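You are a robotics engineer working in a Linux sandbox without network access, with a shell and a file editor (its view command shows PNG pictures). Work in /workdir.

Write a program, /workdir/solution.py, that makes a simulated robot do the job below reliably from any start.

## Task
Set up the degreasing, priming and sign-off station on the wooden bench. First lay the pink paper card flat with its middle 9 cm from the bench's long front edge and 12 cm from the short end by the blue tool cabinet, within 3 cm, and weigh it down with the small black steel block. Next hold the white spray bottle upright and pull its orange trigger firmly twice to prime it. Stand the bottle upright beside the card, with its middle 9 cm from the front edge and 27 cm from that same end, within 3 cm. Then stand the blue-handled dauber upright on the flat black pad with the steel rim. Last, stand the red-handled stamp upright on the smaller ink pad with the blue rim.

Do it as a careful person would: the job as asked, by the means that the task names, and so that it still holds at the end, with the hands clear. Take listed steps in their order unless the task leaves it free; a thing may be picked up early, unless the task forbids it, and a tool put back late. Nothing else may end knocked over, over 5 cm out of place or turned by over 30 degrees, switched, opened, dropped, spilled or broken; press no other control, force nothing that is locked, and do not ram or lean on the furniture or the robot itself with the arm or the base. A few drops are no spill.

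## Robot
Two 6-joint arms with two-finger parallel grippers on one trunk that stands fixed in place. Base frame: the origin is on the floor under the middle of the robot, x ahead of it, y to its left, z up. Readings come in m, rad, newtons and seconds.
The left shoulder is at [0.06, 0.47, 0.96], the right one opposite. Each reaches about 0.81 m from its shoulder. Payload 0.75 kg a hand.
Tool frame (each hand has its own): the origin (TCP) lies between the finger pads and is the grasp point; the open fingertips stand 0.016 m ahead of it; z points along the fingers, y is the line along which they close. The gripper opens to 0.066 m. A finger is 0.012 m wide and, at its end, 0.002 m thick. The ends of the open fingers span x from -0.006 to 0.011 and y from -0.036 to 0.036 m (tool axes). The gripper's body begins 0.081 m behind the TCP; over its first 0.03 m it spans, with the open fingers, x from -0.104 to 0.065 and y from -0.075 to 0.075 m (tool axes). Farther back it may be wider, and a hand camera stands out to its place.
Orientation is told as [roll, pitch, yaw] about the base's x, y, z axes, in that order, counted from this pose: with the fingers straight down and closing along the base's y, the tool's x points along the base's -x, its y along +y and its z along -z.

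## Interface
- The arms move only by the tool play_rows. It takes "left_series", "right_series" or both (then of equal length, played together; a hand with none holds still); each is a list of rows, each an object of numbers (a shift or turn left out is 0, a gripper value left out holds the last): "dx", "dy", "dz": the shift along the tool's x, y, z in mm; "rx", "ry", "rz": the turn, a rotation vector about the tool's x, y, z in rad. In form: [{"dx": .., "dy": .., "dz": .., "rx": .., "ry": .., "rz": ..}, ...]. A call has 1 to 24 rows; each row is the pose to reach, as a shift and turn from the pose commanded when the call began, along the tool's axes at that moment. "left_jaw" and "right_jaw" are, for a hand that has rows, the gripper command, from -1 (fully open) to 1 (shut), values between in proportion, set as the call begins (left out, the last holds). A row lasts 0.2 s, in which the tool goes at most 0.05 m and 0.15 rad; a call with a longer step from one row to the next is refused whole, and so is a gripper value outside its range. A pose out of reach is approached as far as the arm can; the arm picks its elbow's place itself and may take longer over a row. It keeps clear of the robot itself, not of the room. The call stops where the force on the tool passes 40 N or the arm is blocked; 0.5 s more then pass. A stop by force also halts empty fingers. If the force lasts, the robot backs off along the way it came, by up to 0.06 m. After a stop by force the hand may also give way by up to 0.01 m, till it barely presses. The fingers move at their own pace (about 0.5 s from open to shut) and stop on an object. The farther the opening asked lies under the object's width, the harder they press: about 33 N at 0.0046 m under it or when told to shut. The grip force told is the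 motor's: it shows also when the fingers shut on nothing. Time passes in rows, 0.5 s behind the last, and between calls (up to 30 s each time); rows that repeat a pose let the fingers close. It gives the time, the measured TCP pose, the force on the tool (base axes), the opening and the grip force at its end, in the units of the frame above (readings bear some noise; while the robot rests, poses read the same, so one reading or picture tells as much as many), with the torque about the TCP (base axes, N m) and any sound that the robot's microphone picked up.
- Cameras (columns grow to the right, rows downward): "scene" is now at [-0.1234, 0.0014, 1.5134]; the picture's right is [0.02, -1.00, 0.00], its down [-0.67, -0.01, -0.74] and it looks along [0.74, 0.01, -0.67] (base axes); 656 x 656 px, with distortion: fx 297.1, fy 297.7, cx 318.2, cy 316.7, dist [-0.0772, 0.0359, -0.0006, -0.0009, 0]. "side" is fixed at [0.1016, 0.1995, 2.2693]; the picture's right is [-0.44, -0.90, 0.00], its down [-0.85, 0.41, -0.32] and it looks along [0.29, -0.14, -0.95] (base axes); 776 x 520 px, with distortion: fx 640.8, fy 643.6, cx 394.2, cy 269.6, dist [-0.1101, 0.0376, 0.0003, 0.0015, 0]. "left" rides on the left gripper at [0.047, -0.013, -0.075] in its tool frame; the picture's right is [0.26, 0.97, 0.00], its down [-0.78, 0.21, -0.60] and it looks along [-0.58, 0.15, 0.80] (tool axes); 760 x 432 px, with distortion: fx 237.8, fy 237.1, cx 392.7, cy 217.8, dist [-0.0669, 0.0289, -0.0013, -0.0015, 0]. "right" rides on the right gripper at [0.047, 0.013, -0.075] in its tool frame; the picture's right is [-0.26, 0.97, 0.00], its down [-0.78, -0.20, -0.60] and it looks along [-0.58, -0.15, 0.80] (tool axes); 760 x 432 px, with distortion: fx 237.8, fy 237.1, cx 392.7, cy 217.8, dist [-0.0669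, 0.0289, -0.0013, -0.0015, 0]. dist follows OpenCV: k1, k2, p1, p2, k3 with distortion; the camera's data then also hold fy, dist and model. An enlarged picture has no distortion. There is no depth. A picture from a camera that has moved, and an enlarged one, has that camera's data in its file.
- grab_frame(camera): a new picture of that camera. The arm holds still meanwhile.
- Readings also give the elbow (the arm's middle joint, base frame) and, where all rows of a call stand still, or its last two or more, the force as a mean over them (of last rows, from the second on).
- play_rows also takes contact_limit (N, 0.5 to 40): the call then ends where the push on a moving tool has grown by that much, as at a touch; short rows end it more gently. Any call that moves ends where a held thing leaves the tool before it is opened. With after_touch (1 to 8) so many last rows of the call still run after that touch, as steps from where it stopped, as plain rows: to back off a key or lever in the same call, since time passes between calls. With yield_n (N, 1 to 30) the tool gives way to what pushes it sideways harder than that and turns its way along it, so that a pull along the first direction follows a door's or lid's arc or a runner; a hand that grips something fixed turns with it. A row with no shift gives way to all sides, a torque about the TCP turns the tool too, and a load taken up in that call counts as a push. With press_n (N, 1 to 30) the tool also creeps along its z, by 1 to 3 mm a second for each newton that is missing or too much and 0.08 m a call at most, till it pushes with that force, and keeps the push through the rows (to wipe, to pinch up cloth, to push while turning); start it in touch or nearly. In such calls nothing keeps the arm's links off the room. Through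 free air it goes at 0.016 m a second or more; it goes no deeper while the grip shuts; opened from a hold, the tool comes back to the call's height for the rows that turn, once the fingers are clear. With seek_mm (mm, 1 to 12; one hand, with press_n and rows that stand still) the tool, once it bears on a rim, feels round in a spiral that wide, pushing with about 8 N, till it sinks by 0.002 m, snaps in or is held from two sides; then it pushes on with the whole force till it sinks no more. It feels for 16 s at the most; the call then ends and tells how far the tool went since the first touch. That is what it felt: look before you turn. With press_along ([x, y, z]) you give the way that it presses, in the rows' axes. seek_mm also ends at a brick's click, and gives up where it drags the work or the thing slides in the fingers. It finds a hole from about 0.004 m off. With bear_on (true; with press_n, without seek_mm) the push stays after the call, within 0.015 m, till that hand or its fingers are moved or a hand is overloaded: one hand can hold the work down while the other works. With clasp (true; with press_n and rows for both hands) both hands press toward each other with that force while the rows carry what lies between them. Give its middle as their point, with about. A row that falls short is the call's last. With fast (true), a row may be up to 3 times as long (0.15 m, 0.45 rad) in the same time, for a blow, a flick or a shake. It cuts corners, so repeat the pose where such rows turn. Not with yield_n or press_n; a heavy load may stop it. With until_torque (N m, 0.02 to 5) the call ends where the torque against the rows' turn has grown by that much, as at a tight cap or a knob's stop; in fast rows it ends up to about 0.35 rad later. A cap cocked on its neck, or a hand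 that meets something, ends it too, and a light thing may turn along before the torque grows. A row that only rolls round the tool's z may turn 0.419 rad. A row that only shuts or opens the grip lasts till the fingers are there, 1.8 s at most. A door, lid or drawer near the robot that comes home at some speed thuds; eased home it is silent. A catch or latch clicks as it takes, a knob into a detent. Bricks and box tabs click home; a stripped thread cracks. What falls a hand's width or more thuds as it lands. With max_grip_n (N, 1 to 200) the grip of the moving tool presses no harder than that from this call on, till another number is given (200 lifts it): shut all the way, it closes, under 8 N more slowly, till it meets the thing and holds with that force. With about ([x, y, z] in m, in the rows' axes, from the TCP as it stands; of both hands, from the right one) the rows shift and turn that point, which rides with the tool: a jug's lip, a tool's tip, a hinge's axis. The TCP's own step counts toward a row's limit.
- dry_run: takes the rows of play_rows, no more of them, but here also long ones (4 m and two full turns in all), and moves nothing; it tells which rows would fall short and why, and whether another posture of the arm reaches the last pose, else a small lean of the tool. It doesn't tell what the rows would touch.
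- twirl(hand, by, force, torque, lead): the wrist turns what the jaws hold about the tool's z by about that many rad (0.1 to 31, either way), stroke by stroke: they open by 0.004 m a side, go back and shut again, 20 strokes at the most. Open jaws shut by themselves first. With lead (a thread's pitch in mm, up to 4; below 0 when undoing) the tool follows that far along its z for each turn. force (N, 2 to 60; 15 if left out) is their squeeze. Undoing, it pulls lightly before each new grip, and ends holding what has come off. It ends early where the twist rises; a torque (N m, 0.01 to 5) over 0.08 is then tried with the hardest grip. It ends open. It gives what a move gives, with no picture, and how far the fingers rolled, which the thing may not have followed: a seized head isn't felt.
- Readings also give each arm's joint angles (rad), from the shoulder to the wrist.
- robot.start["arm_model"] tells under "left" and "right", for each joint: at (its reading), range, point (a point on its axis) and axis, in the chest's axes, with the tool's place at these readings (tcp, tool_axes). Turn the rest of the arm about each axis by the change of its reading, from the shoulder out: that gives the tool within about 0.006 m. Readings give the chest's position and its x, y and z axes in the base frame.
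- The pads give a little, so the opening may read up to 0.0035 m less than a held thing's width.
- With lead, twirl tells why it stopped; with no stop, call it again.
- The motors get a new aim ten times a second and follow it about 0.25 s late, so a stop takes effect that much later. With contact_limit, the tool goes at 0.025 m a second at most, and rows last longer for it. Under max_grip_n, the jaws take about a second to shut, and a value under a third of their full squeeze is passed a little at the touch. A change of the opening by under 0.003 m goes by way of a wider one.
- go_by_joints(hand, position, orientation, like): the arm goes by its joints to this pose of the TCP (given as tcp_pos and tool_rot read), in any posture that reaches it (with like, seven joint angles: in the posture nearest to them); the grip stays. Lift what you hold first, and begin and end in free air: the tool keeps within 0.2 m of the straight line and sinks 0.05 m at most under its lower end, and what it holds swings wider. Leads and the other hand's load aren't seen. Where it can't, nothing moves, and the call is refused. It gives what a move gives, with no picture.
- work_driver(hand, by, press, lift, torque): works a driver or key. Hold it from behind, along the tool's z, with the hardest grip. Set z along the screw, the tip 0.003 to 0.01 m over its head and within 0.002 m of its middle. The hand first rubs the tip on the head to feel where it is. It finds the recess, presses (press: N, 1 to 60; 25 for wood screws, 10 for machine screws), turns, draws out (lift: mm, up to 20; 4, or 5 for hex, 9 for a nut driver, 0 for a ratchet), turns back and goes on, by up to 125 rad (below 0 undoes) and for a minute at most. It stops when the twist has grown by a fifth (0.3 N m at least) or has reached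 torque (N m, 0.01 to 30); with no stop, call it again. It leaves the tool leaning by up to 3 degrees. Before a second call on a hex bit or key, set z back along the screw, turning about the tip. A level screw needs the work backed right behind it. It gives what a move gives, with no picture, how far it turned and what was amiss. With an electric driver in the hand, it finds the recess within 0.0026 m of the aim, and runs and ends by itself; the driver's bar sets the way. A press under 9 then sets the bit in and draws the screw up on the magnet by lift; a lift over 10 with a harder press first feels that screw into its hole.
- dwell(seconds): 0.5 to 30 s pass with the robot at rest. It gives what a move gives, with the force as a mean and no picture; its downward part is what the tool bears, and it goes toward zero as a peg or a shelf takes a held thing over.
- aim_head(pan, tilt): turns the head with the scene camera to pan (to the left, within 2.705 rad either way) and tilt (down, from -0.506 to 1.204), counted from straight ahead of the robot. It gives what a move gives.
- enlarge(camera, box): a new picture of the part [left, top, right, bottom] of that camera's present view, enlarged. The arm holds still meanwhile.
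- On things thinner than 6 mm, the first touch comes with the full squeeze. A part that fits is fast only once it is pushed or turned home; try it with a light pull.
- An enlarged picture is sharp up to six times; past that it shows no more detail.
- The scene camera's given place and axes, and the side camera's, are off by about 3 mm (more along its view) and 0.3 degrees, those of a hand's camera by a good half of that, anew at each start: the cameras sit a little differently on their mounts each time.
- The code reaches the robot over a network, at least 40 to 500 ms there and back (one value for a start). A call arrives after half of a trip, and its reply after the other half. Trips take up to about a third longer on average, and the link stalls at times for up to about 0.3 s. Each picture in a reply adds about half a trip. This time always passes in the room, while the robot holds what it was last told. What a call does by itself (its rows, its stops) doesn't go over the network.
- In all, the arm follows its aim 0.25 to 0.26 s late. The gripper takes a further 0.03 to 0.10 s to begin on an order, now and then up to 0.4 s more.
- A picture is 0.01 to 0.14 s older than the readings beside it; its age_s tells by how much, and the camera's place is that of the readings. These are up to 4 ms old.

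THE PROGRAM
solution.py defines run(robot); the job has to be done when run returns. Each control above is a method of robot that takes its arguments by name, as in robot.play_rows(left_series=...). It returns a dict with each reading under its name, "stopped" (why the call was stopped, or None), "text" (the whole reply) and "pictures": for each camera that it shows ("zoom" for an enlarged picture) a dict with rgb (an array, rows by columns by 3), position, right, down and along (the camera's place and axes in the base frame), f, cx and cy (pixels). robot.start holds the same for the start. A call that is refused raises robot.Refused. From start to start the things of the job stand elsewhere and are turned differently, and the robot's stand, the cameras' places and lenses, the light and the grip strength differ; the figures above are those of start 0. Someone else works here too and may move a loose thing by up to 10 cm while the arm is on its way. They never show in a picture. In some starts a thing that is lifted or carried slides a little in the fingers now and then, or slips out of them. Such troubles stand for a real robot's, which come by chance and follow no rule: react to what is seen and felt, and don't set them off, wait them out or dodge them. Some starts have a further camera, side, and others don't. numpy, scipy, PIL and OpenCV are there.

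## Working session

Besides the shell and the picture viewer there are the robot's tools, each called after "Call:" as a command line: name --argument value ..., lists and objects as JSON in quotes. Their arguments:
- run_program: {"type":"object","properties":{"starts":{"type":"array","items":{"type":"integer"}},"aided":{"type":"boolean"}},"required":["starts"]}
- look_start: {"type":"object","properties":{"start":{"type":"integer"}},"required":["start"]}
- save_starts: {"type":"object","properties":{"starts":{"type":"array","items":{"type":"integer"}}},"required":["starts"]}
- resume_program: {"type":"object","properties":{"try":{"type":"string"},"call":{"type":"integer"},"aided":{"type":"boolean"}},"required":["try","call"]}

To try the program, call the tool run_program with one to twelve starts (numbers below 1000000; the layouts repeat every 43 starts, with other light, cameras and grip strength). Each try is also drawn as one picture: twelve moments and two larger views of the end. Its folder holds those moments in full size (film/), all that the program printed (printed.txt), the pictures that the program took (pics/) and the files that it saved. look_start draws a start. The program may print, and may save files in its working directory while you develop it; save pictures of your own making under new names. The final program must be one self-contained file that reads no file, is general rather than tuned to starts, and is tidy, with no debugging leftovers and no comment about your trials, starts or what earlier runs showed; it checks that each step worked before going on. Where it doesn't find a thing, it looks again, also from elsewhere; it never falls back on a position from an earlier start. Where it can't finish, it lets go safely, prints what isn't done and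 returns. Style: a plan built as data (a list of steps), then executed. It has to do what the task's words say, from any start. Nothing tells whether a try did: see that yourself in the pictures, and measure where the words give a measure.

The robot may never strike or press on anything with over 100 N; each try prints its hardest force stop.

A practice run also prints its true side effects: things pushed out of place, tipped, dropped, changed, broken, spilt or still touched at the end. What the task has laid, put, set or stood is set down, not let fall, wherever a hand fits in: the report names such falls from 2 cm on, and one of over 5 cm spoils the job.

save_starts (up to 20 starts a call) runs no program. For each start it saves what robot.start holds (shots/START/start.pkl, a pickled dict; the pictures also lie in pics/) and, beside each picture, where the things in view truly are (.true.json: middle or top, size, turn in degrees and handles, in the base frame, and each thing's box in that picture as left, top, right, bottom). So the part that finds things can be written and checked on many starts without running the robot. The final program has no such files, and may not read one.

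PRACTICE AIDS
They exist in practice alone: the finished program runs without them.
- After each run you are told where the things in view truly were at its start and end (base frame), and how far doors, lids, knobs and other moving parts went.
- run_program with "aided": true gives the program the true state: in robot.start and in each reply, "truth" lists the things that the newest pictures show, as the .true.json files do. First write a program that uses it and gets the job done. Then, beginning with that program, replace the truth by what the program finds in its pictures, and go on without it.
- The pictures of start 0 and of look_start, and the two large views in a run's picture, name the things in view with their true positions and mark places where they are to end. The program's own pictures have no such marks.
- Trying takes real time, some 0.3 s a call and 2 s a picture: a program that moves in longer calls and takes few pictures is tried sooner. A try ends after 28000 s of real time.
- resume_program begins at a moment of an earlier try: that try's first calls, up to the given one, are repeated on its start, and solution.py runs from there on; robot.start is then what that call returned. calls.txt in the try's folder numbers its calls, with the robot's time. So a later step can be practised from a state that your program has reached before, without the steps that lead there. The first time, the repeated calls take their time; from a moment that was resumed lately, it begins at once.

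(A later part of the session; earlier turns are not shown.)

```bash
cd /workdir; cat dev/p0_head.py dev/p1_geom.py dev/p2_view.py
```

```text
"""Sets up the degreasing, priming and sign-off station.

The head camera finds the bench and the things on it and maps the wood grain. Pictures from the hands are
matched against that map, which tells where a hand truly is. Every move is checked against a model of the
room before it is played, and every step of PLAN is checked before the next one begins.
Units are metres, radians and newtons; places are in the base frame unless they are said to be on the bench.
"""
import copy
import itertools
from dataclasses import dataclass, field

import cv2
import numpy as np
from scipy.spatial.transform import Rotation

UP = np.array([0.0, 0.0, 1.0])
FINGERS_DOWN = np.diag([-1.0, 1.0, -1.0])
BENCH_HEIGHT = 0.9
BENCH_THICKNESS = 0.04
OVEN_FRONT = 0.33

# What the arms keep out of besides the loose things, as x, y and z ranges on the bench.
BENCH_BODY = (0.0, 0.7), (0.0, 2.4), (-0.9, 0.0)
FURNISHINGS = {
    "oven": ((OVEN_FRONT, 0.75), (0.035, 0.42), (0.0, 0.53)),
    "oven handle": ((0.253, OVEN_FRONT), (0.05, 0.08), (0.195, 0.43)),
    "oven dial": ((0.302, OVEN_FRONT), (0.09, 0.13), (0.05, 0.095)),
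    "cabinet": ((0.18, 0.8), (-0.9, -0.17), (-0.9, 0.14)),
    "jug": ((0.238, 0.39), (0.53, 0.65), (0.0, 0.145)),
    "cup": ((0.083, 0.157), (0.873, 0.947), (0.0, 0.1)),
    "back of the bench": ((0.245, 0.7), (0.7, 1.4), (0.0, 0.065)),
    "scale": ((0.05, 0.29), (1.03, 1.23), (0.0, 0.025)),
}


# ---------------------------------------------------------------- geometry

class Trouble(Exception):
    """Something did not work as it should."""


def turn(vector):
    return Rotation.from_rotvec(vector).as_matrix()


def turn_vector(matrix):
    return Rotation.from_matrix(matrix).as_rotvec()


def length(vector):
    return np.linalg.norm(vector, axis=-1)


def unit(vector):
    return vector / np.linalg.norm(vector, axis=-1, keepdims=True)


def ramp(value, low, high):
    return np.clip((value - low) / (high - low), 0.0, 1.0)


@dataclass
class Pose:
    p: np.ndarray
    R: np.ndarray = field(default_factory=lambda: np.eye(3))

    def __mul__(self, other):
        return Pose(self.p + self.R @ other.p, self.R @ other.R)

    def inverse(self):
        return Pose(-self.R.T @ self.p, self.R.T)

    def apply(self, points):
        return np.asarray(points) @ self.R.T + self.p

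    def shifted(self, shift):
        return Pose(self.p + shift, self.R)

    def nudged(self, twist):
        """Shifted by twist[:3] and turned about its own origin by twist[3:]."""
        return Pose(self.p + twist[:3], turn(twist[3:]) @ self.R)

    def twist_to(self, other):
        return np.r_[other.p - self.p, turn_vector(other.R @ self.R.T)]

    @property
    def yaw(self):
        return np.arctan2(self.R[1, 0] - self.R[0, 1], self.R[0, 0] + self.R[1, 1])

    @property
    def lean(self):
        return np.arccos(np.clip(self.R[2, 2], -1, 1))


def upright(place, yaw):
    return Pose(np.array(place, float), turn(UP * yaw))


def corners(xs, ys, zs):
    return np.array(list(itertools.product(xs, ys, zs)), float)


def slab(size_x, size_y, bottom, top, rounding=0.0):
    """Corner points of a box about the z axis, with its upright edges rounded off."""
    x, y = size_x / 2, size_y / 2
    return np.vstack([corners((-x, x), (rounding - y, y - rounding), (bottom, top)),
                      corners((rounding - x, x - rounding), (-y, y), (bottom, top))])


def rings(*levels):
    """Points of a round body, from (height, radius) or (height, radius along x, radius along y)."""
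    angle = np.arange(16) * np.pi / 8
    return np.vstack([np.c_[level[1] * np.cos(angle), level[-1] * np.sin(angle), np.full(16, level[0])]
                      for level in levels])


# ---------------------------------------------------------------- pictures

WOOD_TINT = np.array([0.72, 0.62, 0.48], np.float32)


class View:
    """A picture with its camera. `hidden` marks the pixels that the robot's own fingers cover."""

    def __init__(self, picture):
        self.rgb = picture["rgb"]
        u, _, vt = np.linalg.svd(np.column_stack([picture["right"], picture["down"], picture["along"]]))
        self.pose = Pose(np.array(picture["position"], float), u @ vt)
        self.focal = np.array([picture["f"], picture.get("fy", picture["f"])])
        self.centre = np.array([picture["cx"], picture["cy"]])
        self.dist = np.array(picture.get("dist", np.zeros(5)), float)
        self.hidden = np.zeros(self.rgb.shape[:2], np.uint8)
        self.wood = None

    def placed(self, pose):
        view = copy.copy(self)
        view.pose = pose
        return view

    def project(self, points):
        local = (np.asarray(points) - self.pose.p) @ self.pose.R
        x, y = np.moveaxis(local[..., :2] / np.maximum(local[..., 2:], 1e-3), -1, 0)
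        k1, k2, p1, p2 = self.dist[:4]
        r2 = np.minimum(x * x + y * y, 9.0)
        gain = 1 + k1 * r2 + k2 * r2 * r2
        bent = np.stack([x * gain + 2 * p1 * x * y + p2 * (r2 + 2 * x * x),
                         y * gain + 2 * p2 * x * y + p1 * (r2 + 2 * y * y)], -1)
        return np.clip(bent * self.focal + self.centre, -2e4, 2e4)

    def on_level(self, pixels, height):
        """The points at this height that are seen at these pixels."""
        matrix = np.array([[self.focal[0], 0, self.centre[0]], [0, self.focal[1], self.centre[1]], [0, 0, 1]])
        flat = cv2.undistortPoints(np.array(pixels, float).reshape(-1, 1, 2), matrix, self.dist)[:, 0]
        rays = np.c_[flat, np.ones(len(flat))] @ self.pose.R.T
        return self.pose.p + rays * (height - self.pose.p[2]) / np.minimum(rays[:, 2:], -1e-3)

    def sample(self, points):
        """Colours at a grid of points, and which of the points are in view."""
        pixels = self.project(points).astype(np.float32)
        colours = cv2.remap(self.rgb, pixels, None, cv2.INTER_LINEAR)
        hidden = cv2.remap(self.hidden, pixels, None, cv2.INTER_NEAREST, borderValue=1)
        return colours.astype(np.float32), hidden == 0

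    def balanced(self, points):
        """As sample, with the colour cast taken out: the bench's wood becomes WOOD_TINT."""
        if self.wood is None:
            rgb = self.rgb[::4, ::4].reshape(-1, 3).astype(np.float32) + 1
            r, g, b = rgb.T
            woody = rgb[(r > 1.03 * g) & (r < 1.45 * g) & (g > 1.06 * b) & (g < 1.8 * b) & (g > 70)]
            if len(woody) < 30:
                woody = WOOD_TINT[None] * 240
            self.wood = np.median(woody[woody[:, 1] >= np.percentile(woody[:, 1], 40)], axis=0)
        colours, seen = self.sample(points)
        return (colours + 4) / (self.wood + 4) * WOOD_TINT, seen

    def cover(self, hulls, margin):
        for hull in hulls:
            outline = cv2.convexHull(self.project(hull).astype(np.int32))
            cv2.fillConvexPoly(self.hidden, outline, 1)
            cv2.polylines(self.hidden, [outline], True, 1, 2 * margin + 1)


def cue(name, colours):
    """How much each balanced colour looks like the named one, from 0 to 1."""
    r, g, b = np.moveaxis(colours, -1, 0)
    if name == "wood":
        return (ramp(np.abs(np.log(r / g) - 0.15), 0.2, 0.1) * ramp(np.abs(np.log(g / b) - 0.28), 0.22, 0.13)
                * ramp(g, 0.2, 0.34))
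    if name == "pink":
        return ramp(r / g, 1.25, 1.45) * ramp(b / g, 0.95, 1.12) * ramp(b / r, 0.42, 0.55) * ramp(r, 0.2, 0.3)
    if name == "red":
        return ramp(r / g, 1.6, 2.4) * ramp(g / b, 1.7, 1.35) * ramp(b / r, 0.6, 0.45) * ramp(r, 0.12, 0.2)
    if name == "orange":
        return ramp(r / g, 1.35, 1.7) * ramp(g / b, 1.4, 1.9) * ramp(r, 0.12, 0.2)
    if name == "blue":
        return ramp(b / r, 1.25, 1.9) * ramp(b / g, 1.1, 1.35) * ramp(b, 0.12, 0.22)
    if name == "white":
        return ramp(r / b, 1.38, 1.22) * ramp(r / b, 0.7, 0.8) * ramp(g, 0.28, 0.42)
    if name == "dark":
        return ramp(colours.max(-1), 0.48, 0.3) * ramp(b / r, 1.9, 1.4) * ramp(r / g, 1.9, 1.4)
    return np.maximum(cue("dark", colours), ramp(r / b, 1.42, 1.28) * ramp(r / b, 0.6, 0.75))


def level_grid(frame, xs, ys):
    x, y = np.meshgrid(xs, ys, indexing="ij")
    return frame.apply(np.stack([x, y, np.zeros_like(x)], -1))


def fit_line(along, across):
    """Slope and offset of the line that most of the points lie on."""
    slopes = np.linspace(-0.2, 0.2, 81)
    offsets = np.median(across - slopes[:, None] * along, axis=1)
    misses = np.abs(across - slopes[:, None] * along - offsets[:, None])
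    close = misses[np.argmax((misses < 0.003).sum(1))] < 0.003
    if close.mean() < 0.4:
        raise Trouble("the bench's edges are not clear in the picture")
    return np.polyfit(along[close], across[close], 1)


def find_bench(view):
    """The bench's frame: at the right front corner of its top, x away from the robot, y along the front edge."""
    xs, ys = np.arange(0.15, 1.0, 0.002), np.arange(-0.8, 0.7, 0.002)
    colours, seen = view.balanced(level_grid(Pose(UP * BENCH_HEIGHT), xs, ys))
    wood = cv2.morphologyEx(((cue("wood", colours) > 0.4) & seen).astype(np.uint8), cv2.MORPH_OPEN, np.ones((3, 3)))
    count, labels = cv2.connectedComponents(wood)
    areas = np.bincount(labels[xs > 0.4].ravel(), minlength=count)[1:]
    if count < 2 or areas.max() < 10000:
        raise Trouble("the bench is not in view")
    top = labels == 1 + np.argmax(areas)
    columns = np.flatnonzero(top.any(0))[25:375]
    rim = np.c_[xs[top.argmax(0)[columns]] - 0.001, ys[columns], np.full(len(columns), BENCH_HEIGHT)]
    lower_rim = view.on_level(view.project(rim), BENCH_HEIGHT - BENCH_THICKNESS)
    slope, front = fit_line(lower_rim[:, 1], lower_rim[:, 0])
    rows = np.flatnonzero(top.any(1) & (xs > front + 0.02) & (xs < front + 0.3))
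    end_slope, end = fit_line(xs[rows], ys[top.argmax(1)[rows]] - 0.001)
    corner = np.linalg.solve([[1, -slope], [-end_slope, 1]], [front, end])
    return upright([*corner, BENCH_HEIGHT], -np.arctan(slope))


class GrainMap:
    """The bench's wood grain seen from above; a hand's picture is matched against it."""
    CELL = 0.0015
    PATCH = 28
    BORDER = 44

    def __init__(self, bench):
        self.bench = bench
        self.xs = np.arange(-self.BORDER, 220 + self.BORDER) * self.CELL
        self.ys = np.arange(-self.BORDER, 680 + self.BORDER) * self.CELL
        self.points = level_grid(bench, self.xs, self.ys)
        self.inside = np.outer((self.xs > 0.008) & (self.xs < 0.32), (self.ys > 0.008) & (self.ys < 1.02))
        self.grain = np.zeros(self.inside.shape, np.float32)
        self.known = np.zeros(self.inside.shape, np.float32)

    def grain_in(self, view, inside=True):
        colours, seen = view.balanced(self.points)
        offset = self.points - view.pose.p
        sharp = (offset ** 2).sum(-1) / np.abs(offset[..., 2]) / view.focal[0] < 0.004
        wood = ((cue("wood", colours) > 0.5) & seen & sharp & inside).astype(np.uint8)
        wood = cv2.erode(cv2.morphologyEx(wood, cv2.MORPH_CLOSE, np.ones((3, 3))), np.ones((5, 5))).astype(np.float32)
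        shade = np.log(colours.sum(-1)) * wood
        fine, coarse = (cv2.GaussianBlur(shade, (0, 0), s) / (cv2.GaussianBlur(wood, (0, 0), s) + 1e-6)
                        for s in (0.9, 3.5))
        return (np.tanh((fine - coarse) / 0.03) * wood).astype(np.float32), wood

    def add(self, view):
        grain, known = self.grain_in(view, self.inside)
        fresh = known > self.known
        self.grain[fresh], self.known[fresh] = grain[fresh], 1.0

    def likeness(self, view, reach):
        """Middles of the picture's patches, and how well each fits the map at each shift up to `reach` cells."""
        grain, known = self.grain_in(view)
        size, middles, fits = self.PATCH, [], []
        for i, j in itertools.product(*(range(reach, n - size - reach, size * 2 // 3) for n in known.shape)):
            patch = np.s_[i:i + size, j:j + size]
            window = np.s_[i - reach:i + size + reach, j - reach:j + size + reach]
            if known[patch].mean() < 0.45 or self.known[window].mean() < 0.15:
                continue
            both, mine, theirs = (cv2.matchTemplate(a, b, cv2.TM_CCORR) for a, b in (
                (self.grain[window], grain[patch]), (self.known[window], grain[patch] ** 2),
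                (self.grain[window] ** 2, known[patch])))
            fits.append(both / np.sqrt((np.abs(mine) + 6) * (np.abs(theirs) + 6)))
            middles.append(np.average(self.points[patch].reshape(-1, 3), axis=0, weights=known[patch].ravel()))
        return np.array(middles), np.array(fits)

    def shift_rates(self, points, eye, pivot):
        """By how many cells the points move on the map for each part of a twist of the hand about `pivot`."""
        rays = points - eye
        moves = np.concatenate([np.broadcast_to(np.eye(3), (len(points), 3, 3)),
                                np.cross(np.eye(3), (points - pivot)[:, None])], axis=1)
        moves = moves - rays[:, None] * moves[..., 2:] / rays[:, None, 2:]
        return (moves @ self.bench.R)[..., :2].transpose(0, 2, 1) / self.CELL

    def match(self, view, tool):
        """The tool's true pose and its covariance, from a picture taken at about `tool`; None if nothing fits."""
        mount, first = tool.inverse() * view.pose, tool
        firmness = np.diag(np.repeat([0.012, 0.06], 3) ** -2)
        random = np.random.default_rng(0)
        for reach in (24, 7, 3):
            eye = tool * mount
            middles, fits = self.likeness(view.placed(eye), reach)
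            if len(middles) < 6:
                return None
            rates, side = self.shift_rates(middles, eye.p, tool.p), 2 * reach + 1
            peaks = np.array(np.unravel_index(fits.reshape(len(fits), -1).argmax(1), (side, side))).T
            index = np.arange(len(fits))
            heights = fits[index, peaks[:, 0], peaks[:, 1]]
            shifts = peaks - float(reach)
            for axis, step in enumerate(np.eye(2, dtype=int)):
                before, after = (fits[(index, *np.clip(peaks + s * step, 0, side - 1).T)] for s in (-1, 1))
                shifts[:, axis] += 0.5 * (after - before) / (2 * heights - before - after + 1e-6)
            normal, pull = np.einsum("nij,nik->njk", rates, rates), np.einsum("nij,ni->nj", rates, shifts)
            back = firmness @ tool.twist_to(first)
            odds = np.maximum(heights, 0.01) ** 4
            draws = random.choice(len(fits), (800, 3), p=odds / odds.sum())
            twists = np.linalg.solve(normal[draws].sum(1) + firmness, (pull[draws].sum(1) + back)[..., None])[..., 0]
            cells = np.rint(np.einsum("nij,hj->hni", rates, twists)).astype(int) + reach
            votes = fits[(index, *np.moveaxis(np.clip(cells, 0, side - 1), -1, 0))] * (np.abs(cells - reach) <= reach).all(-1)
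            twist = twists[np.argmax((np.maximum(votes, 0) ** 2).sum(1))]
            for slack in (3.0, 1.5, 1.0):
                miss = length(rates @ twist - shifts)
                weights = 4 * ramp(heights, 0.25, 0.7) / (1 + (miss / slack) ** 2) ** 2
                twist = np.linalg.solve(np.tensordot(weights, normal, 1) + firmness, weights @ pull + back)
            tool = tool.nudged(twist)
        agreeing = ((miss < 1.0) & (heights > 0.45)).sum()
        if agreeing < max(6, 0.3 * len(miss)):
            return None
        return tool, 6 * np.linalg.inv(np.tensordot(weights, normal, 1) + firmness)
```

```bash
cd /workdir; cat dev/p3_things.py dev/p4_arm.py
```

```text
# ---------------------------------------------------------------- things

PLAIN_COLOURS = ("dark", "drab", "white")


@dataclass
class Thing:
    """A loose thing, described in its own frame, whose origin is the middle of its foot.

    parts: (colour, convex hull), painted in this order.  boxes: (x range, y range, z range) that bound it.
    mark: (colour, height, width) of the patch by which it is first spotted.
    """
    name: str
    parts: list
    boxes: list
    mark: tuple
    symmetry: float = np.pi
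    pose: Pose = None
    first_pose: Pose = None

    def __post_init__(self):
        self.points = np.vstack([hull for _, hull in self.parts])
        self.height = self.points[:, 2].max()
        self.radius = length(self.points[:, :2]).max()
        self.flat = self.height < 0.02

    def blocks(self, pose=None):
        return [Block.spanning(pose or self.pose, *box) for box in self.boxes]


@dataclass
class Block:
    """A box that the arms must keep out of."""
    pose: Pose
    half: np.ndarray

    @staticmethod
    def spanning(frame, *ranges):
        return Block(frame * Pose(np.mean(ranges, axis=1)), np.ptp(ranges, axis=1) / 2)

    def distance(self, points):
        beyond = np.abs((points - self.pose.p) @ self.pose.R) - self.half
        return length(np.maximum(beyond, 0)) + np.minimum(beyond.max(-1), 0)


def centred(size_x, size_y, bottom, top):
    return (-size_x / 2, size_x / 2), (-size_y / 2, size_y / 2), (bottom, top)


def profile(outline, width):
    """A flat part of the bottle, from its outline in x and z."""
    return np.array([(x, y, z) for x, z in outline for y in (-width / 2, width / 2)])


def make_things():
    things = [
        Thing("card", [("pink", slab(0.127, 0.076, 0, 0.001))], [centred(0.127, 0.076, 0, 0.002)],
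              ("pink", 0.001, 0.06)),
        Thing("bottle",
              [("white", rings((0, 0.047, 0.024), (0.01, 0.053, 0.029), (0.105, 0.053, 0.029), (0.13, 0.043, 0.026),
                               (0.186, 0.014))),
               ("white", rings((0.186, 0.0135), (0.213, 0.0135))),
               ("orange", profile([(0.030, 0.248), (0.040, 0.248), (0.047, 0.225), (0.040, 0.225)], 0.012)),
               ("orange", profile([(0.040, 0.225), (0.047, 0.225), (0.044, 0.201), (0.038, 0.201)], 0.012)),
               ("orange", rings((0.211, 0.0165), (0.229, 0.0165))),
               ("orange", rings((0.229, 0.011), (0.24, 0.011))),
               ("orange", profile([(0.044, 0.251), (0.058, 0.251), (0.058, 0.267), (0.044, 0.267)], 0.016)),
               ("white", profile([(-0.042, 0.23), (-0.035, 0.262), (-0.027, 0.269), (0.044, 0.27), (0.044, 0.248)],
                                 0.026))],
              [centred(0.106, 0.058, 0, 0.13), centred(0.076, 0.048, 0.13, 0.16), centred(0.05, 0.036, 0.16, 0.185),
               centred(0.03, 0.03, 0.185, 0.23), ((0.034, 0.047), (-0.007, 0.007), (0.2, 0.25)),
               ((-0.042, 0.058), (-0.014, 0.014), (0.232, 0.27))],
              ("orange", 0.22, 0.024), symmetry=2 * np.pi),
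        Thing("stamp",
              [("drab", slab(0.062, 0.03, 0, 0.022, 0.003)), ("red", rings((0.022, 0.0075), (0.058, 0.0075))),
               ("red", rings((0.055, 0.008), (0.061, 0.013), (0.071, 0.013), (0.077, 0.007)))],
              [centred(0.062, 0.03, 0, 0.023), centred(0.015, 0.015, 0.023, 0.056), centred(0.024, 0.024, 0.056, 0.078)],
              ("red", 0.066, 0.02)),
        Thing("dauber",
              [("drab", slab(0.038, 0.028, 0, 0.011, 0.001)), ("dark", slab(0.042, 0.032, 0.011, 0.02, 0.001)),
               ("blue", rings((0.02, 0.0108), (0.078, 0.0108), (0.083, 0.007)))],
              [centred(0.042, 0.032, 0, 0.022), centred(0.021, 0.021, 0.022, 0.085)], ("blue", 0.07, 0.018)),
        Thing("ink pad",
              [("blue", slab(0.09, 0.06, 0.001, 0.01, 0.003)), ("dark", slab(0.082, 0.052, 0.011, 0.014))],
              [centred(0.09, 0.06, 0, 0.014)], ("blue", 0.01, 0.09)),
        Thing("primer pad",
              [(None, slab(0.1, 0.08, 0.001, 0.014, 0.003)), ("dark", slab(0.092, 0.072, 0.014, 0.019))],
              [centred(0.1, 0.08, 0, 0.019)], ("dark", 0.018, 0.07)),
        Thing("block",
              [("dark", np.vstack([slab(0.04, 0.03, 0.003, 0.022, 0.003), slab(0.034, 0.024, 0, 0.025)]))],
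              [centred(0.04, 0.03, 0, 0.025)], ("dark", 0.014, 0.028)),
    ]
    return {thing.name: thing for thing in things}


class Silhouette:
    """Compares the picture around one place with how a thing would look there."""
    PIXELS = 26000

    def __init__(self, view, thing, pose, bench, others=(), slack=0.02):
        self.thing, self.eye = thing, view.pose.p
        offsets = pose.apply(thing.points) - self.eye
        along = unit(unit(offsets).mean(0))
        right = unit(np.cross(pose.R[:, 2] + [1e-3, 0, 0], along))
        self.axes = np.column_stack([right, np.cross(along, right), along])
        local = offsets @ self.axes
        depth = np.maximum(local[:, 2:], 0.03)
        self.low = np.clip(((local[:, :2] - slack) / depth).min(0), -1.5, 0)
        span = np.clip(((local[:, :2] + slack) / depth).max(0), 0, 1.5) - self.low
        self.focal = np.sqrt(self.PIXELS / span.prod())
        u, v = np.meshgrid(*(low + np.arange(int(size * self.focal)) / self.focal for low, size in zip(self.low, span)))
        rays = np.stack([u, v, np.ones_like(u)], -1) @ self.axes.T
        self.colours, self.seen = view.balanced(self.eye + rays)
        behind = bench.inverse().apply(self.eye + rays * (bench.p[2] - self.eye[2]) / np.minimum(rays[..., 2:], -1e-3))
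        self.on_bench = (behind[..., 0] > 0.002) & (behind[..., 1] > 0.002) & (behind[..., 0] < OVEN_FRONT - 0.005)
        self.nearest = np.full(u.shape, np.inf, np.float32)
        hulls = [other.pose.apply(hull) for other in others if other.height > 0.005 for _, hull in other.parts]
        for hull in sorted(hulls, key=self.range_of, reverse=True):
            self.paint(self.nearest, hull, self.range_of(hull))
        self.cues, self.telling = [], []
        self.gains = np.zeros((len(thing.parts) + 1, *u.shape), np.float32)
        for gain, (colour, hull) in zip(self.gains[1:], thing.parts):
            self.cues.append(cue(colour, self.colours) if colour else np.full(u.shape, 0.5))
            visible = self.seen & (self.nearest > self.range_of(pose.apply(hull)) - (0.2 if thing.flat else 0.0))
            gain[:] = (2 * self.cues[-1] - 1) * visible
            if colour in PLAIN_COLOURS:
                visible &= self.on_bench & np.isinf(self.nearest)
                gain[:] = 0.5 * np.where(visible, gain, np.minimum(gain, 0))
            self.telling.append(visible)
        self.index = np.arange(u.size)

    def range_of(self, hull):
        return float(length(hull.mean(0) - self.eye))

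    def paint(self, image, hull, value):
        local = (hull - self.eye) @ self.axes
        if local[:, 2].min() > 0.005:
            pixels = np.clip((local[:, :2] / local[:, 2:] - self.low) * self.focal, -3e3, 3e3)
            cv2.fillConvexPoly(image, cv2.convexHull((pixels * 16).astype(np.int32)), value, shift=4)

    def labels(self, pose):
        labels = np.zeros(self.seen.shape, np.uint8)
        hulls = [pose.apply(hull) for _, hull in self.thing.parts]
        order = range(len(hulls))
        if not self.thing.flat and (self.eye - pose.p) @ pose.R[:, 2] < 0:
            order = reversed(order)
        for number in order:
            self.paint(labels, hulls[number], number + 1)
        return labels

    def score(self, pose):
        return self.gains.ravel()[self.labels(pose).ravel() * np.int64(self.index.size) + self.index].sum()

    def climb(self, pose, twists, scales):
        """Tries the twists, in ever smaller steps, for as long as they make the thing fit better."""
        best = self.score(pose)
        moves = [sign * twist for twist in twists for sign in (1, -1)]
        for scale in scales:
            for _ in range(12):
                before = best
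                for move in moves:
                    trial = pose.nudged(move * scale)
                    score = self.score(trial)
                    if score > best:
                        best, pose = score, trial
                if best == before:
                    break
        return best, pose

    def sighting(self, pose):
        labels = self.labels(pose)
        samples = {}
        for number, (colour, _) in enumerate(self.thing.parts):
            values = self.cues[number][(labels == number + 1) & self.telling[number]]
            samples[colour] = np.r_[samples.get(colour, []), values]
        area = max((labels > 0).sum(), 1)
        shares = [values.mean() for colour, values in samples.items() if colour and len(values) > 0.04 * area]
        halo = (cv2.dilate(labels, np.ones((17, 17))) > 0) & (cv2.dilate(labels, np.ones((7, 7))) == 0)
        halo &= self.seen & self.on_bench & np.isinf(self.nearest)
        spill = cue(self.thing.mark[0], self.colours[halo]).mean() if halo.sum() > 20 else 0.0
        return Sighting(pose, min(shares, default=0.0) - spill, sum(map(len, samples.values())) / area)


@dataclass
class Sighting:
    """A pose, how well the thing there explains the picture (1 at best), and what part of it is in view."""
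    pose: Pose
    fit: float
    in_view: float


SLIDES = np.array([[1, 0, 0, 0, 0, 0], [0, 1, 0, 0, 0, 0], [0.7, 0.7, 0, 0, 0, 0], [0.7, -0.7, 0, 0, 0, 0],
                   [0, 0, 0, 0, 0, 30]]) * 0.001


def fit_thing(view, thing, guess, bench, others, any_turn=False):
    """Where near the guess the thing best fits the picture."""
    silhouette = Silhouette(view, thing, guess, bench, others)
    turns = np.arange(0, thing.symmetry, np.pi / 4) if any_turn else [0.0]
    starts = [silhouette.climb(guess.nudged(np.r_[0, 0, 0, UP * angle]), SLIDES, (8, 3)) for angle in turns]
    pose = max(starts, key=lambda start: start[0])[1]
    silhouette = Silhouette(view, thing, pose, bench, others, slack=0.012)
    pose = silhouette.climb(pose, SLIDES, (3, 1.2, 0.5))[1]
    return silhouette.sighting(pose)


def spot(view, thing, bench, others, level, near=None):
    """Places on the bench where the picture shows a patch like the thing's mark, the likeliest first."""
    colour, height, width = thing.mark
    cell = 0.003
    xs, ys = np.arange(-0.03, 0.33, cell), np.arange(-0.01, 0.98, cell)
    points = level_grid(bench.shifted(UP * (level + height)), xs, ys)
    view = copy.copy(view)
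    view.hidden = view.hidden.copy()
    view.cover([other.pose.apply(hull) for other in others for _, hull in other.parts
                if ((other.pose.apply(hull) - view.pose.p) @ view.pose.R[:, 2]).min() > 0.01], 2)
    colours, seen = view.balanced(points)
    like = cue(colour, colours) * seen
    size = int(width / cell) | 1
    strength = cv2.blur(like, (size, size)) - 0.7 * cv2.blur(like, (2 * size + 1, 2 * size + 1))
    strength[(xs < 0.0) | (xs > 0.32)] = strength[:, ys < 0.005] = 0
    if near is not None:
        strength[length(points[..., :2] - near[:2]) > 0.15] = 0
    places = []
    while len(places) < 4 and strength.max() > 0.04:
        place = points[np.unravel_index(strength.argmax(), strength.shape)]
        places.append(place - UP * height)
        strength[length(points - place) < max(width, 0.03)] = 0
    return places


# ---------------------------------------------------------------- arms

OPEN = 0.066
FINGERTIP = np.array([0.003, 0.0, 0.016])
# Cross-sections of a finger: z, x from, x to, thickness.
FINGER_SECTIONS = (0.016, -0.002, 0.008, 0.002), (-0.037, -0.017, 0.028, 0.022), (-0.075, -0.024, 0.034, 0.022)
# Spheres that bound the hand: x, y, z, radius. A finger's y counts from its pad.
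FINGER_SPHERES = np.array(
    [(0.003, 0.002, 0.013, 0.003), (0.003, 0.0045, 0.004, 0.005)]
    + [(x, r, z, r) for z, r, xs in ((-0.008, 0.006, (-0.002, 0.009)), (-0.022, 0.008, (-0.005, 0.014)),
                                     (-0.038, 0.011, (-0.007, 0.018)), (-0.058, 0.012, (-0.011, 0.004, 0.02)))
       for x in xs])
HAND_SPHERES = np.array(
    [(x, y, -0.09, 0.022) for x in (-0.012, 0.018) for y in (-0.06, -0.03, 0.0, 0.03, 0.06)]
    + [(0.049, y, -0.083, 0.018) for y in (-0.013, 0.013)]
    + [(-0.088, 0, -0.125, 0.036), (-0.045, 0, -0.12, 0.022)]
    + [(0, 0, -0.125, 0.032), (0, 0, -0.16, 0.035), (0, 0, -0.2, 0.042)])


def finger_spheres(gap):
    one = FINGER_SPHERES + [0, gap / 2, 0, 0]
    return np.vstack([one, one * [1, -1, 1, 1]])


def finger_hulls(gap):
    return [np.vstack([corners((low, high), (side * gap / 2, side * (gap / 2 + thickness)), (z,))
                       for z, low, high, thickness in FINGER_SECTIONS]) for side in (1, -1)]


def tool_turn(heading, tilt, camera_on_top):
    """The fingers lean `tilt` from straight down toward `heading` and close along a level line."""
    return turn(UP * heading) @ turn([0, -tilt, 0]) @ FINGERS_DOWN @ turn(UP * np.pi * camera_on_top)


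def between(start, end, step=0.004):
    """Poses along the straight line from start to end, both included."""
    twist = start.twist_to(end)
    count = int(max(length(twist[:3]), 0.2 * length(twist[3:])) / step) + 2
    return [start.nudged(twist * share) for share in np.linspace(0, 1, count)]


class Link:
    """The robot's controls, and its latest readings."""

    def __init__(self, robot):
        self.robot, self.readings = robot, robot.start

    def call(self, control, **arguments):
        try:
            reply = getattr(self.robot, control)(**arguments)
        except self.robot.Refused as refusal:
            raise Trouble(f"{control} was refused: {refusal}") from refusal
        if "left_tcp_pos" in reply:
            self.readings = reply
        return reply

    def picture(self, camera, box=None):
        if box is None:
            return View(self.call("grab_frame", camera=camera)["pictures"][camera])
        return View(self.call("enlarge", camera=camera, box=box)["pictures"]["zoom"])


class Arm:
    """One arm. Its joints and poses are the true ones: the readings, put right by what its camera has shown."""
    LOW = np.array([-0.9, -0.75, 0.5, -2.6, 0.22, -2.96])
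    HIGH = np.array([1.7, 1.15, 2.4, 2.6, 1.85, 2.96])
    FRICTION_LAG = np.array([3, 11, 7, 6, 4.5, 5]) * 0.001
    REST = np.array([-0.3, -0.55, 1.85, 0.0, 1.3, 0.0])

    def __init__(self, link, side):
        self.link, self.side = link, side
        self.mirror = np.diag([1.0, -1.0 if side == "left" else 1.0, 1.0])
        start = link.readings
        model = start["arm_model"][side]
        _, shoulder, _, elbow, _, wrist, _ = np.array(model["point"])
        self.shoulder = shoulder + start["chest position"]
        self.upper, self.fore = length(elbow - shoulder), length(wrist - elbow)
        self.hand = length(model["tcp"] - wrist)
        self.crook = np.arccos(unit(elbow - shoulder) @ unit(wrist - elbow)) - model["at"][3]
        self.mount = self.read_pose().inverse() * View(start["pictures"][side]).pose
        self.error = np.zeros(9)
        self.error_spread = np.diag(np.repeat([0.012, 0.04, 0.006], 3) ** 2)
        self.slack = np.zeros(6)
        self.last_fix = None
        self.held, self.grip = None, None

    # Kinematics. The left arm is the mirror image of the right one.

    def chain(self, joints):
        """Elbow, wrist and tool places from the shoulder, and the tool's axes, for one or many sets of joints."""
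        q = np.atleast_2d(joints)
        forearm = Rotation.from_euler("ZY", np.c_[q[:, 0], q[:, 1] + q[:, 2]])
        elbow = Rotation.from_euler("ZY", np.c_[q[:, 0], q[:, 1] - self.crook]).apply(UP * self.upper)
        wrist = elbow + forearm.apply(UP * self.fore)
        axes = (forearm * Rotation.from_euler("ZYZ", q[:, 3:])).as_matrix()
        tcp = wrist + axes[:, :, 2] * self.hand
        return elbow @ self.mirror, wrist @ self.mirror, tcp @ self.mirror, self.mirror @ axes @ self.mirror

    def bare_pose(self, joints):
        _, _, tcp, axes = self.chain(joints)
        return Pose(self.shoulder + tcp[0], axes[0])

    def bare_joints(self, pose):
        axes = self.mirror @ pose.R @ self.mirror
        wrist = self.mirror @ (pose.p - self.shoulder) - self.hand * axes[:, 2]
        reach = length(wrist)
        bend = np.arccos(np.clip((reach ** 2 - self.upper ** 2 - self.fore ** 2) / (2 * self.upper * self.fore), -1, 1))
        heading = np.arctan2(wrist[1], wrist[0])
        lean = np.arccos(wrist[2] / reach) - np.arctan2(self.fore * np.sin(bend), self.upper + self.fore * np.cos(bend))
        w = turn([0, -lean - bend, 0]) @ turn(-UP * heading) @ axes
        return np.array([heading, lean + self.crook, bend - self.crook, np.arctan2(w[1, 2], w[0, 2]),
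                         np.arccos(np.clip(w[2, 2], -1, 1)), np.arctan2(w[2, 1], -w[2, 0])])

    def pose_at(self, joints):
        return self.bare_pose(joints).shifted(self.error[6:])

    def joints_for(self, pose):
        return self.bare_joints(pose.shifted(-self.error[6:]))

    def room(self, joints):
        """How far the joints are from the ends of their ranges."""
        read = joints - self.error[:6]
        return np.minimum(read - self.LOW, self.HIGH - read).min(-1)

    def trace(self, poses, room=-0.05):
        """The joints for a chain of poses, or None if the arm cannot follow it."""
        path = np.array([self.joints_for(pose) for pose in poses])
        smooth = len(path) < 2 or np.abs(np.diff(path, axis=0)).max() < 0.5
        return path if smooth and self.room(path).min() > room else None

    def spheres(self, joints, extra):
        """Middles and radii of spheres about the forearm, the hand and `extra` ones in the tool's frame."""
        elbow, wrist, tcp, axes = self.chain(joints)
        on_tool = np.vstack([HAND_SPHERES, extra])
        forearm = elbow[:, None] + (wrist - elbow)[:, None] * np.linspace(0, 0.85, 6)[:, None]
        middles = np.concatenate([forearm, tcp[:, None] + on_tool[:, :3] @ axes.transpose(0, 2, 1)], axis=1)
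        return middles + self.shoulder + self.error[6:], np.r_[np.full(6, 0.042), on_tool[:, 3]]

    # Readings.

    def read_pose(self):
        readings = self.link.readings
        axes = Rotation.from_euler("xyz", readings[f"{self.side}_tool_rot"]).as_matrix() @ FINGERS_DOWN
        return Pose(np.array(readings[f"{self.side}_tcp_pos"]), axes)

    @property
    def joints(self):
        return self.bare_joints(self.read_pose()) + self.error[:6]

    @property
    def pose(self):
        return self.pose_at(self.joints)

    @property
    def gap(self):
        return max(self.link.readings[f"{self.side}_finger_gap"], 0.0)

    @property
    def force(self):
        return np.array(self.link.readings[f"{self.side}_force"])

    def look(self, grain):
        """A picture from the hand at its true place, or None if the bench's grain cannot be matched in it."""
        view = self.link.picture(self.side)
        read = view.pose * self.mount.inverse()
        view.cover([read.apply(hull) for hull in finger_hulls(self.gap)], 3)
        read_joints = self.bare_joints(read)
        joints = read_joints + self.error[:6]
        expected = self.pose_at(joints)
        matched = grain.match(view.placed(expected * self.mount), expected)
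        if matched is None:
            return None
        found, covariance = matched
        travel = np.minimum(np.abs(joints - self.last_fix), 1.0) if self.last_fix is not None else np.zeros(6)
        spread = self.error_spread + np.diag(np.r_[(0.002 + 0.006 * travel) * [1, 1, 1, 2, 2, 2], [0.001] * 3] ** 2)
        rates = np.c_[np.array([expected.twist_to(self.pose_at(joints + d)) for d in np.eye(6) * 1e-4]).T / 1e-4,
                      np.eye(6, 3)]
        gain = spread @ rates.T @ np.linalg.inv(rates @ spread @ rates.T + covariance)
        self.error = self.error + gain @ expected.twist_to(found)
        self.error_spread, self.last_fix = spread - gain @ rates @ spread, joints
        return view.placed(self.pose_at(read_joints + self.error[:6]) * self.mount)

    # Moves.

    def play(self, path, speed=0.2, gap=None, **options):
        """Follows a path of joints from where the arm is. Gives the reason if it was stopped, else None."""
        path = np.vstack([self.joints, path]) - self.error[:6]
        _, _, tcp, axes = self.chain(path)
        turned = Rotation.from_matrix(axes[1:] @ axes[:-1].transpose(0, 2, 1)).magnitude()
        rows_needed = np.max([length(np.diff(tcp, axis=0)) / (0.2 * speed), turned / min(0.12, speed),
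                              np.abs(np.diff(path, axis=0)).max(1) / 0.2], axis=0)
        progress = np.r_[0, np.cumsum(rows_needed + 1e-6)]
        marks = np.linspace(0, progress[-1], int(progress[-1]) + 2)
        steps = np.array([np.interp(marks, progress, joint) for joint in path.T]).T
        if gap is not None:
            options[f"{self.side}_jaw"] = 1 - 2 * gap / OPEN
        for first in range(1, len(steps), 24):
            previous = self.joints - self.error[:6]
            commanded = self.bare_pose(previous + self.slack).inverse()
            rows = []
            for step in steps[first:first + 24]:
                self.slack = np.clip(self.slack + 3 * (step - previous), -self.FRICTION_LAG, self.FRICTION_LAG)
                row, previous = commanded * self.bare_pose(step + self.slack), step
                rows.append(dict(zip(("dx", "dy", "dz", "rx", "ry", "rz"),
                                     np.r_[row.p * 1000, turn_vector(row.R)].tolist())))
            reply = self.link.call("play_rows", **{f"{self.side}_series": rows}, **options)
            reason = reply["stopped"] or next((key for key in reply if "out of reach" in key), None)
            if reason:
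                return reason
        return None

    def follow(self, path, speed=0.2, **options):
        reason = self.play(path, speed, **options)
        if reason:
            raise Trouble(f"the {self.side} arm was stopped: {reason}")

    def line_to(self, pose):
        path = self.trace(between(self.pose, pose), room=-0.08)
        if path is None:
            raise Trouble(f"the {self.side} arm cannot go straight there")
        return path[1:]

    def move(self, pose, speed=0.06, within=None, **options):
        """Goes straight to the pose and, if `within` is given, corrects until it is that near."""
        self.follow(self.line_to(pose), speed, **options)
        for _ in range(4 if within else 0):
            if length(self.pose.p - pose.p) < within:
                break
            self.follow(self.line_to(pose), speed)

    def set_gap(self, gap, **options):
        self.link.call("play_rows", **{f"{self.side}_series": [{}], f"{self.side}_jaw": 1 - 2 * gap / OPEN}, **options)
```

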